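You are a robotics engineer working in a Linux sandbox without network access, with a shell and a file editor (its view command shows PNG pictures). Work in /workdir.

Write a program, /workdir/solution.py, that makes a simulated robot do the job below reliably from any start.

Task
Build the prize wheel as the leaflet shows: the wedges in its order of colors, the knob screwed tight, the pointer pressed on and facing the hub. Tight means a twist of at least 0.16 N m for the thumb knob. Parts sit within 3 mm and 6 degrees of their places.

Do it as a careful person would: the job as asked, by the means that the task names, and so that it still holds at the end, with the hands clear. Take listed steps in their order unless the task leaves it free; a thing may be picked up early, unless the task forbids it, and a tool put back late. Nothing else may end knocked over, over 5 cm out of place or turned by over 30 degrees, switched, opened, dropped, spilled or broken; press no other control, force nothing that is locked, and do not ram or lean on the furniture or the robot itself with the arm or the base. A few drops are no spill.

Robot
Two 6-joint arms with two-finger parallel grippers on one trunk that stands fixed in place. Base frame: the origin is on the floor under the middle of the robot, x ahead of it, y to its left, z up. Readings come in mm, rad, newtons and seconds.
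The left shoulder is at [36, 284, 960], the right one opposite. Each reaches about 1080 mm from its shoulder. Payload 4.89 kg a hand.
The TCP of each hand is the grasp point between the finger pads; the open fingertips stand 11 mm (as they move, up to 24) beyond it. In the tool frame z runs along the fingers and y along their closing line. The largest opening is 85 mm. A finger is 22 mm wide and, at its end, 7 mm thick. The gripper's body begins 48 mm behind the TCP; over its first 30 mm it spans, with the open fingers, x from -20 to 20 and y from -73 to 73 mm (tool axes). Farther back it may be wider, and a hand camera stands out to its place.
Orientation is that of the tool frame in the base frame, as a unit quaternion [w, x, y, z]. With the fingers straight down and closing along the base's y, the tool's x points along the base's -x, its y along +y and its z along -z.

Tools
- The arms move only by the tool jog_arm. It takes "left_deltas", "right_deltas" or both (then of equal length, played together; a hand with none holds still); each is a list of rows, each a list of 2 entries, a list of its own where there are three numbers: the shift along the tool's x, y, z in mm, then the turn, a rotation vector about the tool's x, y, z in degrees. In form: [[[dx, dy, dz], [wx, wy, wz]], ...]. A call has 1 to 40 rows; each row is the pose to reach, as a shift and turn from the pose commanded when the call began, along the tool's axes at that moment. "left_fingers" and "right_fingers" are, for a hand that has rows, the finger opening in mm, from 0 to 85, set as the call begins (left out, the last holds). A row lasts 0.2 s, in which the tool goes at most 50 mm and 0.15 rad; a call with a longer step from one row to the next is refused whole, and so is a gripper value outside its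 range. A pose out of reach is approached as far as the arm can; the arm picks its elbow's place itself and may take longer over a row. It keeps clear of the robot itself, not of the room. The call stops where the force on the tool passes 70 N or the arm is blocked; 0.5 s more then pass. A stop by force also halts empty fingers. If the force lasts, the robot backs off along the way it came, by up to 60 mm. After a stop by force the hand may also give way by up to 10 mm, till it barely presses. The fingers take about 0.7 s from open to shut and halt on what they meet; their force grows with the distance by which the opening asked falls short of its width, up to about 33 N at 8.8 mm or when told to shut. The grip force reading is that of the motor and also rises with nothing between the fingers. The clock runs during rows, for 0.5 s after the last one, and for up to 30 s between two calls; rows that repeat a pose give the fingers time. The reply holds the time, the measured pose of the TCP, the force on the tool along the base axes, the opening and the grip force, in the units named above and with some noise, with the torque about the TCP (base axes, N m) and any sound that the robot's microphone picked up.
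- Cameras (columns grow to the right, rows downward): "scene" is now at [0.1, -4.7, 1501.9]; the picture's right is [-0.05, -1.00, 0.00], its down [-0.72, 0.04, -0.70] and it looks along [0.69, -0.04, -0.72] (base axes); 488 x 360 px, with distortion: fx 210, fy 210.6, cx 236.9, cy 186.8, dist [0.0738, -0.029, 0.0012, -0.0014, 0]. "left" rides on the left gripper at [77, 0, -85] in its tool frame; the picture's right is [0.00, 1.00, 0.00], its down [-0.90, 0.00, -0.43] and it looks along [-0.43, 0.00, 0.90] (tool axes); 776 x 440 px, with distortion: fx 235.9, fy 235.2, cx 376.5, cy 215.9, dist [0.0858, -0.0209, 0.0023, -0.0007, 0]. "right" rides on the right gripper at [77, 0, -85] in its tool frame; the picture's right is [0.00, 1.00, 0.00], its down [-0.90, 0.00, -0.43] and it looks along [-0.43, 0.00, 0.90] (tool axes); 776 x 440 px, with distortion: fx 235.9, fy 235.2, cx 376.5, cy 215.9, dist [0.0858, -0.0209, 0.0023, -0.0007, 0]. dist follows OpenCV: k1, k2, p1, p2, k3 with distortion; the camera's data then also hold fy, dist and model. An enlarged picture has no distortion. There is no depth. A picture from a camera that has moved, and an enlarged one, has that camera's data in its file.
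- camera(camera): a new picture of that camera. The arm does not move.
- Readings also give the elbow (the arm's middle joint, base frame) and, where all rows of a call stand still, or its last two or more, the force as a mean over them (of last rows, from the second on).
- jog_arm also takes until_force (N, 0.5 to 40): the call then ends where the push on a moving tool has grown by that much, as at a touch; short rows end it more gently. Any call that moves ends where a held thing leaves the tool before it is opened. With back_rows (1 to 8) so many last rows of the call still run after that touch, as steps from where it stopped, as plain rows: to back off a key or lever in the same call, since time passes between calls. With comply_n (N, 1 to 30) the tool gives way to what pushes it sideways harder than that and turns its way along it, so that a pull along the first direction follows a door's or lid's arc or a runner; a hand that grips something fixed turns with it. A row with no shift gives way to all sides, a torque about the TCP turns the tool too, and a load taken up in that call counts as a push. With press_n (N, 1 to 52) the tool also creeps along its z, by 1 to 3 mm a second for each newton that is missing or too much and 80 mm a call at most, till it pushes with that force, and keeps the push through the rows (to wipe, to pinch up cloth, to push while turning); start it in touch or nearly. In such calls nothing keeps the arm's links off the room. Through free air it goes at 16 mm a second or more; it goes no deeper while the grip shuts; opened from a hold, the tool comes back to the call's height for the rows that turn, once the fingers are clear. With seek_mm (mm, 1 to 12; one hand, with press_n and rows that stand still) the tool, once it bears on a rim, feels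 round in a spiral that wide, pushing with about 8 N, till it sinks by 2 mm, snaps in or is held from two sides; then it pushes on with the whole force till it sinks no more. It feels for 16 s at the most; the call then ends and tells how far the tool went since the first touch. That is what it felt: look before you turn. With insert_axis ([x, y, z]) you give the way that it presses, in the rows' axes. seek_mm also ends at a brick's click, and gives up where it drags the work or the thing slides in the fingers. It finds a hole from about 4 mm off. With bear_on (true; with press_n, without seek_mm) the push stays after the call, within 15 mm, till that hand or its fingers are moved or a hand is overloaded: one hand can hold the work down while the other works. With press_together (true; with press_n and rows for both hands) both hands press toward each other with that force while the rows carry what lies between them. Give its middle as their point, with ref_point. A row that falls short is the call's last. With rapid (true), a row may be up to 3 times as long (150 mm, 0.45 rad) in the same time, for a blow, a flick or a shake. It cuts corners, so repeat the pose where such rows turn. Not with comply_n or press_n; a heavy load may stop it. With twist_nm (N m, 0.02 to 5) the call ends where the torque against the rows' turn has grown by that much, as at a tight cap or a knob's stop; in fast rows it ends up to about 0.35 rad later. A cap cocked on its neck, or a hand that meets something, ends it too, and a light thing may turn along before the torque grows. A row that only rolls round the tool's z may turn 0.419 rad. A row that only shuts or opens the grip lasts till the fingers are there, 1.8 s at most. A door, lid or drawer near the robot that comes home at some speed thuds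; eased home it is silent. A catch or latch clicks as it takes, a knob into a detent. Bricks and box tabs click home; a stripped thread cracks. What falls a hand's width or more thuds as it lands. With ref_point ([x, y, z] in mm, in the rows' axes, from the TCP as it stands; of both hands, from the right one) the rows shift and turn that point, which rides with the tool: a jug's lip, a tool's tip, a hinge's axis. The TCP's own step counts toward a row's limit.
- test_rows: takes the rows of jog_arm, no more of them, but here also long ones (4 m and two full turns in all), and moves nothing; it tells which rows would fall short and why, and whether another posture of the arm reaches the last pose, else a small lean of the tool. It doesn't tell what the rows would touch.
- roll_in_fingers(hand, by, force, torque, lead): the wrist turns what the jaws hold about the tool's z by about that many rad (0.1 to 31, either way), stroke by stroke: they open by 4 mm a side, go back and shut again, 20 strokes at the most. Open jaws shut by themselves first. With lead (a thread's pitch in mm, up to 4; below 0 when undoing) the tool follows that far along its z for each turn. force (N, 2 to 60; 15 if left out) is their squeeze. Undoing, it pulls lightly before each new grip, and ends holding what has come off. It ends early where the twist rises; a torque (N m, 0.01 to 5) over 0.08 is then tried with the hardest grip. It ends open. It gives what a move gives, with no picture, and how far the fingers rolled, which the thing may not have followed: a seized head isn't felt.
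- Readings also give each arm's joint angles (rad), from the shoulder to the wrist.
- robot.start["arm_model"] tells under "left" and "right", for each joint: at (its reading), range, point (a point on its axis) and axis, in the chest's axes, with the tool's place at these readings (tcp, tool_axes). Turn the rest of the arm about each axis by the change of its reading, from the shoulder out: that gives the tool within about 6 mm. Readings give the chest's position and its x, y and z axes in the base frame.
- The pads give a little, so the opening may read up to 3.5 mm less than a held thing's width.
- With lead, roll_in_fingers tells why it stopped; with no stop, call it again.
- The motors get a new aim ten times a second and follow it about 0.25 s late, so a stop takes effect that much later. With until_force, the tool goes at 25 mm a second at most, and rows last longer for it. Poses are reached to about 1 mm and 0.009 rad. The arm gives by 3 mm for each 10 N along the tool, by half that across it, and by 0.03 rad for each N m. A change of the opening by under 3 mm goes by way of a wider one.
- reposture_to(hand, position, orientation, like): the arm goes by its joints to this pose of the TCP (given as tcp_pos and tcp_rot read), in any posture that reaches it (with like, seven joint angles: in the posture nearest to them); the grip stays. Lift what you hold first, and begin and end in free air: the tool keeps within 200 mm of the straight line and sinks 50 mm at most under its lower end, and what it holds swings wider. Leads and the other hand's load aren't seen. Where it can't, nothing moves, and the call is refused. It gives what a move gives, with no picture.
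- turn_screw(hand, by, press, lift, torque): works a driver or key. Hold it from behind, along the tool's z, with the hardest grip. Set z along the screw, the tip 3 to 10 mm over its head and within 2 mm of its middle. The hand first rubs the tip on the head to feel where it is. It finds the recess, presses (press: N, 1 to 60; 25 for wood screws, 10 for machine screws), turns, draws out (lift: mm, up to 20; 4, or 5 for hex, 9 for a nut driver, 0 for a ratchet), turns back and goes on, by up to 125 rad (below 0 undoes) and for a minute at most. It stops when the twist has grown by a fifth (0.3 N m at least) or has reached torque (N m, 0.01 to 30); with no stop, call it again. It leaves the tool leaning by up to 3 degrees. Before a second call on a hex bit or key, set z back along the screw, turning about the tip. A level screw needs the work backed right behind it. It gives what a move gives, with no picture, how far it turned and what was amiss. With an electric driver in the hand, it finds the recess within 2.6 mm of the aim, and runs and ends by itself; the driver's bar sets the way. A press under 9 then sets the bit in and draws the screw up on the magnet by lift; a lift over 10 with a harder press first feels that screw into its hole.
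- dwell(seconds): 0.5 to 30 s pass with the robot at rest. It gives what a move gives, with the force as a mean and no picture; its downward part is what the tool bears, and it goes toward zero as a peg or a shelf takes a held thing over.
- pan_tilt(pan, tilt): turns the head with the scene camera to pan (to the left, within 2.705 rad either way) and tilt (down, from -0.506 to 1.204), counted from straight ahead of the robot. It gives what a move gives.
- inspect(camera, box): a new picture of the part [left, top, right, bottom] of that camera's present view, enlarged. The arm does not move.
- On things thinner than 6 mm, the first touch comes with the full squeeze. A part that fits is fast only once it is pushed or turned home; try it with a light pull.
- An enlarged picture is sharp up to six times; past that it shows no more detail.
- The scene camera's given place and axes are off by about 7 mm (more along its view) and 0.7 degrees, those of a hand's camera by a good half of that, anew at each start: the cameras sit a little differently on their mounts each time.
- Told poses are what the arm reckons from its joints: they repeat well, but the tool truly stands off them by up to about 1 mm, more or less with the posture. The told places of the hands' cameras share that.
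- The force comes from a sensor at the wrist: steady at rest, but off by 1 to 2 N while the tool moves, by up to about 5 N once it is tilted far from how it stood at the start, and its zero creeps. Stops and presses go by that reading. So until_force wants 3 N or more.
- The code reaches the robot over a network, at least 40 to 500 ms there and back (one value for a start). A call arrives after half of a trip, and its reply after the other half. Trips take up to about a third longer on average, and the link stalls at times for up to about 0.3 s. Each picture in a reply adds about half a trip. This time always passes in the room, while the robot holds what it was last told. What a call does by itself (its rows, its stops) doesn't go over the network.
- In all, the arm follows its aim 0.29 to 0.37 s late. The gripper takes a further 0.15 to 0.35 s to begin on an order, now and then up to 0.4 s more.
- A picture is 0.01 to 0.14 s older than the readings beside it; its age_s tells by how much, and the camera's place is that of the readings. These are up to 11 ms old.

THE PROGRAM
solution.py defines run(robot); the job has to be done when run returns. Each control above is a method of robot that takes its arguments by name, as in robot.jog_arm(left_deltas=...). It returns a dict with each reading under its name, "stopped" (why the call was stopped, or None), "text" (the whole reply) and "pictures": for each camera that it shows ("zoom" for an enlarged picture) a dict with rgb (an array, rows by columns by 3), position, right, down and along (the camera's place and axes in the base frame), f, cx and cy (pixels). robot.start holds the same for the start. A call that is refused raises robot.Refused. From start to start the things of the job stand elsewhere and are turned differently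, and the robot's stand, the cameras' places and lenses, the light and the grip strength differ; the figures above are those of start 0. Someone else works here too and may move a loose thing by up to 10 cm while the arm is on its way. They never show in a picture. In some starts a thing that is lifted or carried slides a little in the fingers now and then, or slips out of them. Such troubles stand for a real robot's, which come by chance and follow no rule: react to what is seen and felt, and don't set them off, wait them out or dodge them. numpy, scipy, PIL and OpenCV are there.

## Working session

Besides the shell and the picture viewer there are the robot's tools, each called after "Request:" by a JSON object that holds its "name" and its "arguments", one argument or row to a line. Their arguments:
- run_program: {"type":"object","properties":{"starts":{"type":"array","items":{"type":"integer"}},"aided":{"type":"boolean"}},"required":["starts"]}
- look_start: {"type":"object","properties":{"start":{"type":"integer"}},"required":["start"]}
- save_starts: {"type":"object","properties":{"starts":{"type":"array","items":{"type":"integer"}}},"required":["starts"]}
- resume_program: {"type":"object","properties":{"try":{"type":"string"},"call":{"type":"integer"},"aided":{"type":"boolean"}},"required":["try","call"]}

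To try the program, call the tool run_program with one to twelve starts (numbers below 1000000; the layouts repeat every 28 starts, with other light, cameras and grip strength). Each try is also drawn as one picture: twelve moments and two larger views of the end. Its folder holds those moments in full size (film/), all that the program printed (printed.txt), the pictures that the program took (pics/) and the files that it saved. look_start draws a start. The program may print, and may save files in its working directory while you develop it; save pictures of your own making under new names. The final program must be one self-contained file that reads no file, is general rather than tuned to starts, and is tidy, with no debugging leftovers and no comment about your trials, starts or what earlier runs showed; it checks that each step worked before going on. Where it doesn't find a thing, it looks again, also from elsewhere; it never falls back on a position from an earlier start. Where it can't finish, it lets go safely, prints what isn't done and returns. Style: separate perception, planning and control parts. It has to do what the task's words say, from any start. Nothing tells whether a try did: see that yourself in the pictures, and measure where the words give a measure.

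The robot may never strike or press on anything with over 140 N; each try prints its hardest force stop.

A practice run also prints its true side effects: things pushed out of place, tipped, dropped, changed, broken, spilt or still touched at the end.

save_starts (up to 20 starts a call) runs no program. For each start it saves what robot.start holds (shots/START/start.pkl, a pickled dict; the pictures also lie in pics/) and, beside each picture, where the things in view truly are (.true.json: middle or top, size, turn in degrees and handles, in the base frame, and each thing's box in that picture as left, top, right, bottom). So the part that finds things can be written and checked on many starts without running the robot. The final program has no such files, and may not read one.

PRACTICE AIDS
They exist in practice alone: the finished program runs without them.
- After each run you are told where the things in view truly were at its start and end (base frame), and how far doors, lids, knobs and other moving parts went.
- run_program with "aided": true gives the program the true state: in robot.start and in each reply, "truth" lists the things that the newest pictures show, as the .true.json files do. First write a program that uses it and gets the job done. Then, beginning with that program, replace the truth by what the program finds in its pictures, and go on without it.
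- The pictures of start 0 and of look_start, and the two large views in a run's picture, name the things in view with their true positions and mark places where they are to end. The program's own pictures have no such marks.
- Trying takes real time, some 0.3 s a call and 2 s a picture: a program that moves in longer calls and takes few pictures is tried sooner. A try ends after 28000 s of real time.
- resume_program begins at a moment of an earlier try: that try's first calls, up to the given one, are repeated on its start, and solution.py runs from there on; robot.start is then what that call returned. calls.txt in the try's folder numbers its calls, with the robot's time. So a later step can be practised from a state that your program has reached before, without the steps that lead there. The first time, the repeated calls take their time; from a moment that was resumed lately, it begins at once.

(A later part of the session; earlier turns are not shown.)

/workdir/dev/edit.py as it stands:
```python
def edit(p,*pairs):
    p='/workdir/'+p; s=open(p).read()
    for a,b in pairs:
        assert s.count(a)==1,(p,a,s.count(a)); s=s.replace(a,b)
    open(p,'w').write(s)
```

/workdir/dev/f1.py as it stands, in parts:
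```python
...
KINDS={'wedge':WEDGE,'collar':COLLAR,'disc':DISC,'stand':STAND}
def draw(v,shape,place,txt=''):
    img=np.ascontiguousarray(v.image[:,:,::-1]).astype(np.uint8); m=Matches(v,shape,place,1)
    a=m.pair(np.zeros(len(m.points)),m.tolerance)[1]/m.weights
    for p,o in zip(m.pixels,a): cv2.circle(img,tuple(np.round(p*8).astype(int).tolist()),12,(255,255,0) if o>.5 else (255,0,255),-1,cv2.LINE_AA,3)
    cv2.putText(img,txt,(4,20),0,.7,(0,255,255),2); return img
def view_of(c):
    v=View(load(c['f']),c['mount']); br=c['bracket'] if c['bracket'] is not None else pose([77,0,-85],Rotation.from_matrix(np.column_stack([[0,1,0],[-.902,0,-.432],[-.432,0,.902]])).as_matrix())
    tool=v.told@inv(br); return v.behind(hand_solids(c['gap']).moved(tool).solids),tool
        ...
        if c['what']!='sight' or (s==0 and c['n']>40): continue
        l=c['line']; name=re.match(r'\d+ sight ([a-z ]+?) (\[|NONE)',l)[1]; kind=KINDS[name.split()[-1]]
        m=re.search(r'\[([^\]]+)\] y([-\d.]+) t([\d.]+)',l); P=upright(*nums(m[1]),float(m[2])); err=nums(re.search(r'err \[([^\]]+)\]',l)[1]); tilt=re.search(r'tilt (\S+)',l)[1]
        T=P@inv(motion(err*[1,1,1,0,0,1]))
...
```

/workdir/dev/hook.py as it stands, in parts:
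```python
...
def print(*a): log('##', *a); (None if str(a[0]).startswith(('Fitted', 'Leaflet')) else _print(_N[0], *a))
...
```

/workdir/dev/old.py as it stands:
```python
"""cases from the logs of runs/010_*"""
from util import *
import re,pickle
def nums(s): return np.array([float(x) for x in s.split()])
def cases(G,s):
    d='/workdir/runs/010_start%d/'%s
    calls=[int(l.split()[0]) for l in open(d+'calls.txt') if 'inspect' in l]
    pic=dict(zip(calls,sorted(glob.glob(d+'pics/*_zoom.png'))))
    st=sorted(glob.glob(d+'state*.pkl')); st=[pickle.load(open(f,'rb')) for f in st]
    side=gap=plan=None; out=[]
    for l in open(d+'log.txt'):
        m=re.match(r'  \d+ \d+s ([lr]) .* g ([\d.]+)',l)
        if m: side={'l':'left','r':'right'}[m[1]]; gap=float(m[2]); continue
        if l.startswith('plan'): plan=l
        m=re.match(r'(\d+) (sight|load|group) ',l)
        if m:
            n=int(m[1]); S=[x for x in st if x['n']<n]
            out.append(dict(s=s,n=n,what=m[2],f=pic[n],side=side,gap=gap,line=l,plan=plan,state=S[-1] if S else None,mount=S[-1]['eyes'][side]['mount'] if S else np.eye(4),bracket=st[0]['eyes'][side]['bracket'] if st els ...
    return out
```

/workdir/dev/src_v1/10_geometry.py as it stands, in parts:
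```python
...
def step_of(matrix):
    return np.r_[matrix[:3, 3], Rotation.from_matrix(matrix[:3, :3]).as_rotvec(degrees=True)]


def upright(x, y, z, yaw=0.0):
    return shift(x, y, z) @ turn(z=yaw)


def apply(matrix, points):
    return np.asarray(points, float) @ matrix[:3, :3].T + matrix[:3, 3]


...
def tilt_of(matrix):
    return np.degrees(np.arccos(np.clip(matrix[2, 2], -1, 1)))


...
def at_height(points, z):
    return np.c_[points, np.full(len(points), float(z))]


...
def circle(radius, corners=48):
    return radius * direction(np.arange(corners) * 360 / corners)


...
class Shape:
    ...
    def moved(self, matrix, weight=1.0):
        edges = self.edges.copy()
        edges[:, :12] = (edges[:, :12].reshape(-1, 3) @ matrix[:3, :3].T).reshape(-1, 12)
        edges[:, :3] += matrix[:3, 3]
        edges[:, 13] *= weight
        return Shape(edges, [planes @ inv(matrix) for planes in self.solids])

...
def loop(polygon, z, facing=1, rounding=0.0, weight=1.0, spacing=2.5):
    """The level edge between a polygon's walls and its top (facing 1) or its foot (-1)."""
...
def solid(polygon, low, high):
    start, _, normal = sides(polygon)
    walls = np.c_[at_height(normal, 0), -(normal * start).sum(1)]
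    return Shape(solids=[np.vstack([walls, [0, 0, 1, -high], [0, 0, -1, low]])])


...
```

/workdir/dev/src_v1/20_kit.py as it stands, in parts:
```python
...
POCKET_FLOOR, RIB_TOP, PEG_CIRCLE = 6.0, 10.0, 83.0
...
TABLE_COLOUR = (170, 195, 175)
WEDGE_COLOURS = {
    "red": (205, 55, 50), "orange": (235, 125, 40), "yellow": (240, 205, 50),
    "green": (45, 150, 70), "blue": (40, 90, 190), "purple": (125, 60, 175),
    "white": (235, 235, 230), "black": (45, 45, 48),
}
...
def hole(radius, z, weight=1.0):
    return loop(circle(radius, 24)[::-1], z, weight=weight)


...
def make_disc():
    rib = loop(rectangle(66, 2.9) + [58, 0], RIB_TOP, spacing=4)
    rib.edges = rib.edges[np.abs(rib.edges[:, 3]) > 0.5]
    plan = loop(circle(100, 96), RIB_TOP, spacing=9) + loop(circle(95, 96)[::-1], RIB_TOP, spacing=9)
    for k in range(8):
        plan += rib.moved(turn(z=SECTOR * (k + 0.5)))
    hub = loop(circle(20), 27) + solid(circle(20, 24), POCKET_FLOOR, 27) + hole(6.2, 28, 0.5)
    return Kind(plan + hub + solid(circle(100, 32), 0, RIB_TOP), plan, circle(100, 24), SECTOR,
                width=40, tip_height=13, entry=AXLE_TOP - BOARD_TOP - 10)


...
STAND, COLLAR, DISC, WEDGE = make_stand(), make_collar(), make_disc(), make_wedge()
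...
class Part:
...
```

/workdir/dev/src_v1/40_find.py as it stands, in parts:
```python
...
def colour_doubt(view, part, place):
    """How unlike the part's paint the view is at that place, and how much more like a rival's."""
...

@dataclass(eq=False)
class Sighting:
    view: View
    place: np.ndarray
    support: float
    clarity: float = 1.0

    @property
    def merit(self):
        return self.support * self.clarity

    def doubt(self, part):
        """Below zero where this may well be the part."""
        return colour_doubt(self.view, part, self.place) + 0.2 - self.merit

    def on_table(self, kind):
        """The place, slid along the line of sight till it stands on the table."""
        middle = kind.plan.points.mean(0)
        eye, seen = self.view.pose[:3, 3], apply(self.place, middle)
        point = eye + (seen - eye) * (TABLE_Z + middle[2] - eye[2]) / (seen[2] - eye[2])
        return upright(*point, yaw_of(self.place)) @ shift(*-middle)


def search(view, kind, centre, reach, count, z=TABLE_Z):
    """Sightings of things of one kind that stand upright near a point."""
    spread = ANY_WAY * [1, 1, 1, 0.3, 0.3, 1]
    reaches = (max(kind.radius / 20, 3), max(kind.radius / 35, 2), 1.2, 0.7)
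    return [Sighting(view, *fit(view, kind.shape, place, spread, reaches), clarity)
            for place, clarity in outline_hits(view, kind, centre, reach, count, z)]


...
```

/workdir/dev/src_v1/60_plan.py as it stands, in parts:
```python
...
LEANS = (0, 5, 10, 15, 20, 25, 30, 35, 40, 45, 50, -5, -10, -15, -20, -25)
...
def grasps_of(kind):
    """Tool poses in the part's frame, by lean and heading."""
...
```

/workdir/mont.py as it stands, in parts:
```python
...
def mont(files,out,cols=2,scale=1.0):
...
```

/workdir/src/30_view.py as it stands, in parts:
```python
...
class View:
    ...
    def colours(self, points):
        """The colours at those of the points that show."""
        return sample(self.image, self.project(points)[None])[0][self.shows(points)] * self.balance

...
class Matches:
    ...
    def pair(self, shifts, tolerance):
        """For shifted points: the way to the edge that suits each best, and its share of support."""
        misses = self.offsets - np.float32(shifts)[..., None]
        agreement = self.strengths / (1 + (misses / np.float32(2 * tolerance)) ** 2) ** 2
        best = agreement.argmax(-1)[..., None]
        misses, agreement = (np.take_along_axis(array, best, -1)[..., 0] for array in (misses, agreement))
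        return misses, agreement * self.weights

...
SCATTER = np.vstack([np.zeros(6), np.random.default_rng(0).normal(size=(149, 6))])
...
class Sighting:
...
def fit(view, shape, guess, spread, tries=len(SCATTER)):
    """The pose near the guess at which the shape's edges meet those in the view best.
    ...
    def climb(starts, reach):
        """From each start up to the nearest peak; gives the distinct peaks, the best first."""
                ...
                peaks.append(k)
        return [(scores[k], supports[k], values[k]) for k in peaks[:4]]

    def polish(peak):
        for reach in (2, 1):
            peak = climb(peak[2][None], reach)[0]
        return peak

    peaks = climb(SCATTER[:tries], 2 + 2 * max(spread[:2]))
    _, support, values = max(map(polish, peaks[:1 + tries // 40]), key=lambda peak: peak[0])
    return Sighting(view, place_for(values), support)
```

View /tmp/m.png

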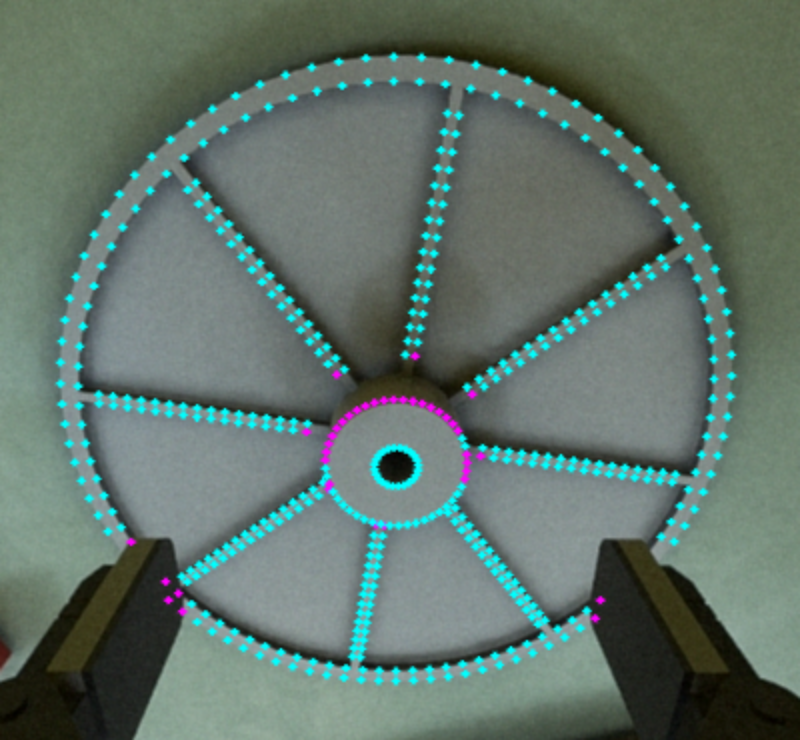

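```bash
cd /workdir/dev && python3 - <<'E'
from edit import edit
edit('src/30_view.py',
("self.strengths / (1 + (misses / np.float32(2 * tolerance)) ** 2) ** 2","self.strengths * np.exp(-0.5 * (misses / np.float32(tolerance)) ** 2)"),
("""    peaks = climb(SCATTER[:tries], 2 + 2 * max(spread[:2]))
""","""    reach = 2 + 2 * max(spread[:2])
    rough = climb(SCATTER[:tries], reach)[0][2]
    peaks = climb(rough + SCATTER[:tries] / 2, 0.7 * reach)
"""),
("""        for reach in (2, 1):
            peak = climb(peak[2][None], reach)[0]
        return peak
""","""        return climb(peak[2][None], 1.5)[0]
"""))
edit('src/20_kit.py',
("""    hub = loop(circle(20), 27) + solid(circle(20, 24), POCKET_FLOOR, 27) + hole(6.2, 28, 0.5)
""","""    hub = (loop(circle(20, 32), 27, rounding=0.01, spacing=4) + loop(circle(19, 32), 28, spacing=4)
           + hole(6.2, 28, 0.5) + solid(circle(20, 24), POCKET_FLOOR, 27))
"""))
E
cat > f3.py <<'E'
from f1 import *
out=[]
for s in (6,11,24):
    for c in cases(globals(),s):
        if c['what']!='load': continue
        m=re.match(r'plan ([a-z ]+) (left|right) lean (\S+) head (\S+)',c['plan']); kind=KINDS[m[1].split()[-1]]
        v,tool=view_of(c); lean=int(m[3]); head=(int(m[4])+180)%360-180
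        g=min((grasps_of(kind)[LEANS.index(k),kind.grips.index(head)] for k in (lean,-lean) if k in LEANS),key=lambda g:tilt_of(tool@inv(g)))
        pivot=upright(*g[:3,3],head); P=tool@inv(g)@pivot; shape=kind.shape.moved(inv(pivot))
        r=fit(v,shape,P,np.array([2.5,.6,3,.7,5,3*bool(kind.period)]))
        q=fit(v,shape,P,np.array([.7,.6,.3,.2,.3,1.5*bool(kind.period)]))
        f=fit(v,shape,P,np.array([3,3,3,3,5,3*bool(kind.period)]))
        print(s,c['n'],m[1][:6],lean,head,'slid',step_of(inv(P)@r.place),'%.2f'%r.support,'firm',step_of(inv(P)@q.place),'%.2f'%q.support,'free',step_of(inv(P)@f.place),'%.2f'%f.support)
        if r.support<.8 or f.support>r.support+.02: out.append(draw(v,shape,r.place,'%d %d'%(s,c['n'])))
mont(out[:16],'/tmp/m.png',4,.5)
E
python3 f3.py
```

```text
6 44 collar 0 -15 slid [-1.1  0.1  1.  -0.3 -0.6 -0. ] 0.96 firm [-0.8  0.1  0.6 -0.  -0.4  0. ] 0.91 free [-1.1  0.2  1.  -0.6 -0.6  0. ] 0.98
6 64 collar 0 -15 slid [-0.1  0.1  0.6 -0.2 -0.4 -0. ] 0.98 firm [ 0.   0.   0.4 -0.  -0.3 -0. ] 0.96 free [-0.1  0.1  0.6 -0.3 -0.5 -0. ] 0.98
6 83 collar 0 -15 slid [-0.2  0.1  0.7 -0.4 -0.5 -0. ] 0.98 firm [ 0.   0.1  0.4 -0.  -0.3 -0. ] 0.95 free [-0.2  0.2  0.7 -0.6 -0.5 -0. ] 0.98
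6 103 collar 0 -15 slid [ 0.7 -0.1  0.3  0.2  0.1  0. ] 0.98 firm [ 0.8 -0.   0.2  0.1 -0.   0. ] 0.97 free [ 0.7 -0.1  0.3  0.3  0.1  0. ] 0.98
6 125 collar 0 -15 slid [-0.3  0.1 -0.2 -0.3 -0.5  0. ] 0.98 firm [-0.4  0.  -0.  -0.1 -0.1  0. ] 0.97 free [-0.3  0.2 -0.3 -0.5 -0.6  0. ] 0.98
6 145 collar 0 -15 slid [-0.6  0.1  0.8 -0.4 -0.5 -0. ] 0.98 firm [-0.4  0.1  0.4 -0.  -0.3 -0. ] 0.95 free [-0.6  0.2  0.7 -0.6 -0.5 -0. ] 0.97
11 139 collar 10 15 slid [ 0.4  0.  -0.1 -0.1 -0.7 -0. ] 0.94 firm [ 0.3  0.   0.1 -0.  -0.3 -0. ] 0.94 free [ 0.5  0.1 -0.1 -0.2 -0.7 -0. ] 0.95
11 153 disc 10 -15 slid [-0.4 -0.   0.8 -0.   0.  -0. ] 0.83 firm [-0.4 -0.1  0.7  0.   0.1 -0. ] 0.82 free [-0.4 -0.   0.8 -0.   0.  -0. ] 0.83
11 167 yellow 30 60 slid [-0.6 -0.1  0.4 -0.8  0.1  0.5] 0.93 firm [-0.2 -0.4  0.1 -0.2  0.2  1.3] 0.88 free [-0.8 -0.1  0.5 -1.  -0.   0.2] 0.93
11 192 blue w 15 -45 slid [-0.7 -0.7 -0.6 -0.2 -0.  -0.2] 0.92 firm [-0.7 -0.8 -0.3 -0.  -0.  -0.2] 0.91 free [-0.7 -0.9 -0.5  0.1 -0.1 -0.2] 0.92
11 197 blue w 15 -45 slid [-0.9 -0.5 -0.4 -0.4 -0.4 -0.2] 0.91 firm [-0.8 -0.7 -0.2 -0.  -0.1 -0.2] 0.90 free [-0.9 -0.8 -0.4 -0.  -0.4 -0.3] 0.90
11 221 blue w 10 0 slid [-1.4 -0.4  0.8 -0.5  0.2  0.6] 0.90 firm [-1.2 -0.5  0.1 -0.1  0.1  0.6] 0.90 free [-1.5 -0.4  0.8 -0.6  0.2  0.6] 0.90
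11 245 blue w 25 45 slid [ 0.1 -0.6 -0.3 -0.7  1.9  0.4] 0.93 firm [-0.8 -0.9 -0.  -0.   0.2  0.3] 0.89 free [-0.1 -0.3 -0.1 -1.3  1.7  0.3] 0.93
11 268 blue w 20 -105 slid [ 1.5 -0.7  1.  -0.4  0.6  0.4] 0.95 firm [ 1.7 -0.8  0.6 -0.2 -0.1  0.3] 0.93 free [ 1.6 -0.7  1.  -0.4  0.5  0.4] 0.95
11 301 blue w 35 -15 slid [-1.1  0.   0.6 -0.6  0.4 -0.3] 0.90 firm [-0.7 -0.1  0.2 -0.2  0.1  0. ] 0.87 free [-1.1  0.1  0.6 -0.7  0.4 -0.3] 0.90
11 321 blue w 25 -45 slid [ 1.5 -0.2  0.  -0.2  0.3 -0.3] 0.92 firm [ 1.4 -0.3  0.1 -0.   0.   0. ] 0.92 free [ 1.5 -0.2  0.  -0.2  0.3 -0.3] 0.92
24 44 collar 0 15 slid [-0.   0.   0.8 -0.3 -0.7  0. ] 0.96 firm [ 0.1 -0.   0.5  0.  -0.4  0. ] 0.90 free [-0.1  0.1  0.8 -0.4 -0.9  0. ] 0.95
24 58 disc 0 -15 slid [-0.3 -0.   1.2 -0.1 -0.2 -0. ] 0.85 firm [-0.2 -0.1  1.  -0.  -0.  -0. ] 0.83 free [-0.3 -0.   1.2 -0.1 -0.2 -0. ] 0.85
24 77 disc 0 -15 slid [-0.4 -0.1 -3.5 -0.   0.2 -1.1] 0.85 firm [ 0.3 -0.5 -0.1 -0.  -0.  -1.2] 0.44 free [-0.4 -0.1 -3.5 -0.   0.2 -1.1] 0.85
24 93 yellow 35 30 slid [-0.7 -0.  -0.9 -0.6 -5.1  2.2] 0.93 firm [-0.  -0.7 -0.1 -0.  -0.4  5. ] 0.69 free [-0.7  0.  -0.9 -0.7 -5.1  2.2] 0.94
24 96 yellow 35 30 slid [-1.3 -0.1 -1.5 -0.7 -6.9  2.7] 0.94 firm [ 0.2 -0.1  0.1  0.  -0.1  1.8] 0.32 free [-1.3 -0.  -1.5 -0.8 -6.9  2.6] 0.94
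24 113 blue w 45 75 slid [ 2.5  1.3 -1.   0.5 -0.4  1.2] 0.91 firm [ 1.2  1.4 -0.5  0.1 -0.2 -0.1] 0.85 free [ 2.5  1.3 -0.9  0.4 -0.4  1.2] 0.91
24 133 blue w 35 30 slid [ 0.4  1.6 -1.   0.2 -0.8 -0.3] 0.90 firm [-0.1  1.4 -0.4  0.1 -0.2  0.2] 0.86 free [ 0.5  1.8 -1.1  0.  -1.  -0.4] 0.91
24 148 white  5 0 slid [-0.2 -0.2 -0.8 -0.3 -1.6  1.6] 0.90 firm [ 0.2 -0.2 -0.1  0.   0.   1.6] 0.84 free [-0.2 -0.2 -0.8 -0.3 -1.6  1.6] 0.90
24 163 red we 5 120 slid [-0.2  1.3 -0.9  0.3 -0.6  0. ] 0.88 firm [-0.4  1.3 -0.3  0.  -0.1 -0.1] 0.85 free [-0.6  1.8 -0.7 -0.5 -0.8 -0.4] 0.89
24 166 red we 5 120 slid [-0.3  1.2 -0.9  0.3 -0.6  0.1] 0.86 firm [-0.5  1.3 -0.3  0.  -0.1 -0.1] 0.83 free [-0.7  1.8 -0.6 -0.5 -0.9 -0.4] 0.89
24 175 red we 5 120 slid [-1.   1.1 -0.2  0.7 -2.4 -0.2] 0.89 firm [-0.3  1.3 -0.2  0.1 -0.1 -0.6] 0.75 free [-1.3  1.7  0.  -0.3 -2.5 -0.6] 0.89
24 184 red we 5 120 slid [-1.4  1.2  0.4  0.3 -2.8  1.2] 0.89 firm [-0.1  1.5 -0.1  0.  -0.1  0.7] 0.77 free [-1.8  1.8  0.7 -0.5 -3.   0.7] 0.91
24 213 red we 0 0 slid [-1.   0.1  1.2 -0.3 -3.6  4. ] 0.94 firm [ 0.7 -0.1  0.1 -0.1 -0.1  3.9] 0.85 free [-1.3  0.1  1.3 -0.5 -3.9  4. ] 0.92
24 216 red we 0 0 slid [-1.7  0.1  1.  -0.4 -5.2  6.1] 0.95 firm [ 0.8 -0.1 -0.2 -0.  -0.2  5.7] 0.83 free [-1.7  0.2  1.  -0.6 -5.2  6.1] 0.95
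24 236 red we 0 0 slid [ 0.   0.1  1.6 -0.1 -0.2  0.8] 0.92 firm [ 0.2  0.   0.3 -0.   0.   0.8] 0.83 free [ 0.1  0.1  1.6 -0.1 -0.1  0.8] 0.92
24 239 red we 0 0 slid [0.1 0.  1.7 0.  0.1 0.9] 0.89 firm [ 1.   0.4  0.2 -0.  -0.1  0.5] 0.80 free [0.1 0.  1.7 0.1 0.1 0.9] 0.89
24 261 red we 0 0 slid [ 2.1  0.1 -2.3 -0.3 -0.4  1.1] 0.91 firm [ 2.   0.  -0.  -0.  -0.3  1. ] 0.79 free [ 2.1  0.2 -2.3 -0.5 -0.3  1.1] 0.91
24 264 red we 0 0 slid [ 2.1  0.2 -2.3 -0.2 -0.5  1.1] 0.91 firm [ 1.1  0.3 -0.4  0.  -0.2  0.7] 0.73 free [ 2.1  0.2 -2.3 -0.3 -0.4  1.1] 0.92
24 279 orange 0 0 slid [-0.1  1.3  1.3  0.1 -0.  -0.2] 0.94 firm [ 0.7  0.9  0.1 -0.  -0.2 -0.2] 0.88 free [ 0.   1.5  1.3 -0.3  0.3 -0.2] 0.95
24 320 black  0 15 slid [ 0.1 -0.1  0.4  0.1 -1.  -1.1] 0.91 firm [ 0.5 -0.1  0.1  0.  -0.1 -1. ] 0.90 free [ 0.1 -0.2  0.4  0.3 -1.  -1.1] 0.91
24 323 black  0 15 slid [ 0.6  0.  -0.9  0.3 -3.  -1.1] 0.82 firm [ 0.5 -0.1  0.   0.  -0.1 -1. ] 0.79 free [ 0.5 -0.3 -0.8  0.8 -3.2 -1. ] 0.84
24 332 black  0 15 slid [-2.6 -0.3  1.2  0.2 -6.2  5.9] 0.87 firm [ 0.7  0.3  0.3  0.  -0.1  5.9] 0.78 free [-1.5 -1.3  1.7  2.2 -4.5  6.1] 0.88
24 354 black  0 15 slid [ 0.9  0.1 -0.3 -0.1 -1.8 -0.2] 0.92 firm [ 1.6  0.   0.1  0.  -0.2  0. ] 0.90 free [ 0.9  0.2 -0.2 -0.4 -1.9 -0.2] 0.93
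24 357 black  0 15 slid [ 1.2 -0.1  0.7  0.1 -0.8 -0.2] 0.90 firm [ 1.5 -0.   0.3 -0.  -0.1 -0.1] 0.89 free [ 1.2 -0.1  0.6 -0.  -0.7 -0.2] 0.90
24 360 black  0 15 slid [ 1.5 -0.  -0.7  0.3 -3.6 -0. ] 0.84 firm [ 1.6 -0.   0.3  0.  -0.1 -0. ] 0.81 free [ 1.6 -0.2 -0.6  0.6 -3.4  0. ] 0.84
24 369 black  0 15 slid [ 1.8 -0.1  2.1  0.3  0.3  2. ] 0.90 firm [ 1.7  0.3  0.3 -0.  -0.1  1.9] 0.82 free [ 1.7 -0.4  2.2  0.8  0.1  2. ] 0.91
24 392 black  0 -30 slid [ 0.6  0.1  1.2 -0.  -1.3  0.1] 0.91 firm [ 1.4 -0.2  0.5  0.  -0.1 -0.3] 0.88 free [ 0.7 -0.3  1.1  0.4 -1.2  0. ] 0.90
```

View /tmp/m.png

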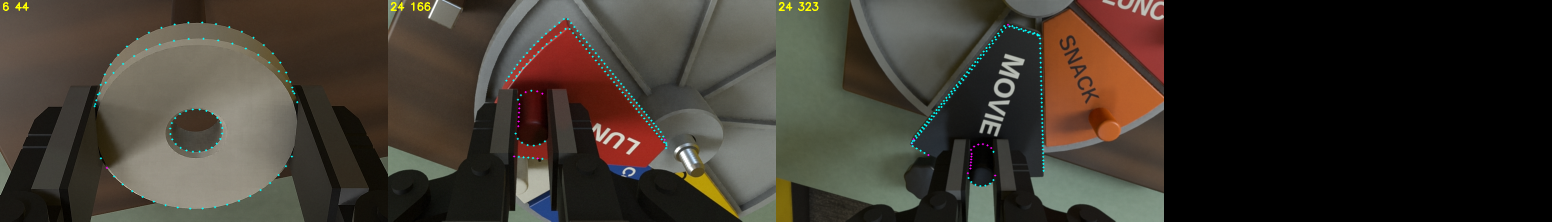

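```bash
cd /workdir/dev && cat > c3.py <<'E'
from f1 import *
t=open('/workdir/src/40_find.py').read(); exec(t[:t.index('@dataclass(eq=False)\nclass Sighting')] if 'class Sighting' in t else t)
for s in (6,11,24):
    bal={}
    for c in cases(globals(),s):
        l=c['line']
        if c['what']!='sight' or 'wedge' not in l or 'NONE' in l: continue
        name=re.match(r'\d+ sight ([a-z ]+?) (\[|NONE)',l)[1]
        m=re.search(r'\[([^\]]+)\] y([-\d.]+) t([\d.]+)',l); P=upright(*nums(m[1]),float(m[2])); v,tool=view_of(c)
        if P[2,3]<745:
            tc=np.median(v.colours(at_height(np.vstack([circle(r)+P[:2,3] for r in (40,50,60,70)]),740)),axis=0)
        else: tc=np.zeros(3)
        if c['side'] not in bal: bal[c['side']]=TABLE_COLOUR/tc; print(s,c['side'],np.round(bal[c['side']],2).tolist())
        raw=[np.median(x,axis=0).astype(int) for x in (v.colours(apply(P,f)) for f in WEDGE.faces) if len(x)]
        v.balance=bal[c['side']]
        d={n:colour_doubt(v,Part(n,WEDGE,p),P) for n,p in WEDGE_COLOURS.items()}; own=d.pop(name.split()[0]); k=min(d,key=d.get)
        if own>.12 or d[k]<.5: print(s,c['n'],name[:6],'table',tc.astype(int),raw,'own %.2f next %s %.2f'%(own,k,d[k]))
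E
python3 c3.py
```

```text
6 left [1.36, 1.43, 1.46]
6 right [1.26, 1.32, 1.36]
11 left [1.01, 1.06, 1.01]
11 right [0.91, 0.92, 0.89]
11 28 yellow table [198 226 206] [array([254, 246,  81]), array([176, 141,  15])] own 0.14 next orange 1.66
11 53 yellow table [185 211 178] [array([253, 235,  39]), array([252, 234,  49])] own 0.13 next orange 2.56
11 57 yellow table [192 218 199] [array([253, 237,  76]), array([165, 130,   9])] own 0.13 next orange 1.57
11 80 yellow table [195 220 205] [array([254, 247, 100]), array([253, 242,  84])] own 0.12 next orange 2.35
11 115 yellow table [196 223 204] [array([254, 240,  78]), array([171, 135,  11])] own 0.13 next orange 1.61
11 161 yellow table [196 223 206] [array([254, 240,  80]), array([145, 107,   1])] own 0.14 next orange 1.35
11 173 yellow table [0 0 0] [array([175, 149,  17]), array([114,  86,   2])] own 0.13 next orange 0.89
24 left [1.13, 1.13, 1.13]
24 right [1.02, 1.04, 1.06]
24 86 yellow table [161 184 164] [array([217, 188,  51]), array([116,  85,   0])] own 0.12 next orange 1.41
24 102 yellow table [0 0 0] [array([153, 128,   5]), array([143, 114,   3])] own 0.20 next orange 1.04
24 154 white  table [0 0 0] [array([148, 152, 145]), array([90, 90, 79])] own 0.04 next black 0.42
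```

```bash
cd /workdir && grep -n "##" runs/010_start11/log.txt | cut -c1-120 | tail -14; awk '/^  162 /,/^  203 /' runs/010_start11/log.txt | cut -c1-190 | head -60
```

```text
121:## Trouble with the kit: the right camera's views disagree
178:## Leaflet, clockwise: yellow wedge, blue wedge, white wedge, red wedge, orange wedge, black wedge, green wedge, pur
198:## Trouble with the collar: the collar is not where it was
233:## Fitted: collar
249:## Fitted: disc
267:## Fitted: yellow wedge
295:## Trouble with the blue wedge: there is no clear way for the hand
330:## Trouble with the blue wedge: there is no clear way for the hand
365:## Trouble with the blue wedge: the stand or the wheel has moved
399:## Trouble with the blue wedge: there is no clear way for the hand
444:## Trouble with the blue wedge: there is no clear way for the hand
475:## Trouble with the blue wedge: there is no clear way for the hand
476:## Giving up: 6 attempts with the blue wedge failed
484:## Not fitted: blue wedge, white wedge, red wedge, orange wedge, black wedge, green wedge, purple wedge, hub cover, 
  162 387s r n3  [ 717.6 -449.3  799.9] F [ 0.4 -0.7 -1.8] Mz 0.02 g 27.8 0.0 j6 80  
  163 389s r n6 until=5.0 [ 717.9 -448.8  776.6] F [ 0.3 -0.4 -2.2] Mz 0.02 g 27.8 0.0 j6 80  
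  164 391s r n1 fingers=0.0 [ 717.8 -449.   776.5] F [-0.2 -0.3 -1.7] Mz 0.08 g 11.8 28.0 j6 80  
  165 392s r n3 until=10 [ 717.7 -448.9  788.8] F [-0.2 -0.4 -2.3] Mz 0.06 g 11.8 28.2 j6 80  
  166 398s r n25  [974.   26.3 850.1] F [-1.3  0.6 -1. ] Mz -0.07 g 11.8 27.9 j6 1  
167 load [ 0.  -2.4  0.   0.  -0.   0.3] sup 0.88 free [ 0.1 -2.3  0.1 -0.  -0.6 -0.2]
168 group disc [919.8  82.4 770. ] y-178.0 t0.0 sup 0.88 moved [ 0.3 -2. ] err [0.3 1.6 0.  0.  0.  0. ] tilt 0 0.2s
  169 400s r n3  [975.5  25.5 826.3] F [-1.   1.3 -0.9] Mz -0.12 g 11.8 27.9 j6 1  
  170 402s r n7 until=5.0 [975.1  25.6 811.7] F [-1.5  0.8  2.4] Mz -0.08 g 11.8 28.1 j6 2  
  171 403s r n1 fingers=28.0 [975.4  25.3 809.9] F [-0.7  1.  -0.4] Mz -0.09 g 27.8 0.0 j6 2  
  172 404s r n3  [975.6  25.4 851.1] F [-1.   0.9 -0.6] Mz -0.1 g 27.8 0.1 j6 2  
173 sight yellow wedge [981.   27.  775.1] y-42.6 t0.1 sup 0.98 col 0.29 moved [-0.2  1.3  0.   0.   0.   0.4] free [ 0.6 -0.  -0.5] err [ 1.  -0.9 -0.9 -0.1  0.1  0.4] tilt 0 0.1s
STATE 173
## Fitted: yellow wedge
plan blue wedge right lean 5 head -45 cost 11 [ 739.8 -429.2  740. ] y30.0 t0.0 1.9s
  174 410s r n13  [ 981.2 -436.8  815.6] F [-0.8 -0.3  0. ] Mz 0.01 g 27.8 0.0 j6 -19  
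175 sight blue wedge [ 981.6 -434.9  740. ] y54.8 t0.0 sup 0.97 col 0.07 moved [0.4 1.7 0.  0.  0.  0.7] free [-0.3  0.   0.1] err [-0.5 -1.   0.   0.   0.  -0.2] tilt 0 0.1s
  176 412s r n3  [ 980.2 -434.8  798.3] F [-0.6  0.2 -0.5] Mz -0.01 g 27.8 0.0 j6 -19  
  177 414s r n6 until=5.0 [ 980.5 -434.9  774.8] F [-1.  -0.2 -0.1] Mz 0.01 g 27.8 0.0 j6 -19  
  178 415s r n1 fingers=0.0 [ 980.6 -434.9  774.9] F [-0.6 -0.2  0.5] Mz 0.0 g 11.5 28.1 j6 -19  
  179 416s r n3 until=10 [ 980.2 -434.9  786.6] F [-0.9  0.3 -1.1] Mz -0.01 g 11.5 27.8 j6 -19  
  180 420s r n14  [ 738.7 -428.9  795.1] F [-1.   0.3  0. ] Mz 0.01 g 11.5 28.0 j6 3  
  181 422s r n10 until=5.0 [ 738.8 -428.9  775.4] F [-0.9  0.4  0.8] Mz 0.01 g 11.5 28.2 j6 3  stopped in row 10 (right hand): the force on the tool changed by as much as was asked; the
  182 424s r n1 fingers=28.0 [ 738.8 -428.8  775.3] F [-0.9  0.2 -0.4] Mz 0.01 g 27.8 0.0 j6 3  
  183 425s r n3  [ 738.6 -428.5  816.2] F [-0.5  0.5 -0.5] Mz -0.01 g 27.8 0.0 j6 3  
184 sight blue wedge [ 740.3 -430.   740.2] y29.4 t0.0 sup 0.97 col 0.10 moved [-0.1 -0.8 -0.   0.  -0.  -0.6] free [-0.5 -0.1  0.1] err [-0.5 -1.1  0.2 -0.   0.  -0.6] tilt 0 0.1s
plan blue wedge right lean 15 head -45 cost 22 [922.7  -0.5 776. ] y-88.0 t0.0 0.1s
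  185 427s r n5  [ 744.  -431.3  817.4] F [-0.8 -0.1  1.2] Mz -0.01 g 27.8 0.1 j6 3  
186 sight blue wedge [ 740.7 -430.2  740.2] y29.3 t0.0 sup 0.96 col 0.03 moved [ 0.3 -0.4  0.   0.  -0.  -0.1] free [-0.9 -0.3  0.4] err [-0.3 -1.5  0.2 -0.   0.  -0.7] tilt 0 0.1s
  187 429s r n3  [ 744.1 -431.5  799. ] F [-0.1  0.   1.2] Mz 0.01 g 27.8 0.0 j6 3  
  188 431s r n6 until=5.0 [ 744.  -431.3  776.6] F [-0.2  0.   1.4] Mz 0.02 g 27.8 0.0 j6 3  
  189 432s r n1 fingers=0.0 [ 744.  -431.2  776.8] F [-0.3  0.2  1.3] Mz 0.02 g 11.5 28.0 j6 3  
  190 433s r n3 until=10 [ 744.5 -431.5  788.3] F [-0.5  0.   0.3] Mz -0.02 g 11.5 27.8 j6 3  
  191 439s r n26  [920.6  -2.8 849.1] F [-0.9  0.6  0.9] Mz -0.06 g 11.5 27.7 j6 150  
192 load [ 0.7  1.1 -0.9 -2.9 -1.1  0.2] sup 0.93 free [ 0.7  1.1 -0.9 -2.9 -1.   0.2]
193 group disc [920.5  82.  770. ] y137.1 t0.0 sup 0.91 moved [ 0.8 -0.4] err [-1.7  1.1  0.   0.   0.   0.1] tilt 0 0.2s
  194 446s r n25  [890.7   9.7 873.3] F [-0.9  0.2 -1.2] Mz 0.0 g 11.5 27.7 j6 -2  
  195 451s r n21  [860.8  22.2 873.5] F [-0.9 -0.1 -1.8] Mz -0.01 g 11.5 27.3 j6 -150  
  196 453s r n6  [858.5  22.8 850.9] F [-1.4  0.7 -1.4] Mz -0.04 g 11.5 27.6 j6 -161  
197 load [-0.8  0.8  1.3 -4.   3.1 -0.5] sup 0.91 free [-0.7  0.7  1.2 -4.6  4.  -0.6]
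198 group disc [920.   82.4 770. ] y92.2 t0.0 sup 0.86 moved [-0.6  0.3] err [-1.6  0.1  0.   0.   0.   0.2] tilt 0 0.2s
## Trouble with the blue wedge: there is no clear way for the hand
  199 459s r n25  [ 902.8 -131.   859.9] F [-1.3  0.2 -0.9] Mz 0.0 g 11.5 27.7 j6 -17  
  200 464s r n21  [ 945.  -281.3  859.6] F [-1.2  0.5 -0.7] Mz -0.01 g 11.5 28.0 j6 125  
  201 467s r n11  [ 956.6 -321.3  794.8] F [-1.   0.3 -1.3] Mz -0.01 g 11.5 27.2 j6 162  
  202 470s r n10 until=5.0 [ 956.9 -321.6  778.6] F [-1.1  0.7 -0.3] Mz -0.03 g 11.8 27.8 j6 162  stopped in row 10 (right hand): the force on the tool changed by as much as was asked; the
  203 471s r n1 fingers=28.0 [ 956.  -321.7  778.8] F [-0.9  0.5 -0.3] Mz -0.03 g 28.1 0.1 j6 162  
```

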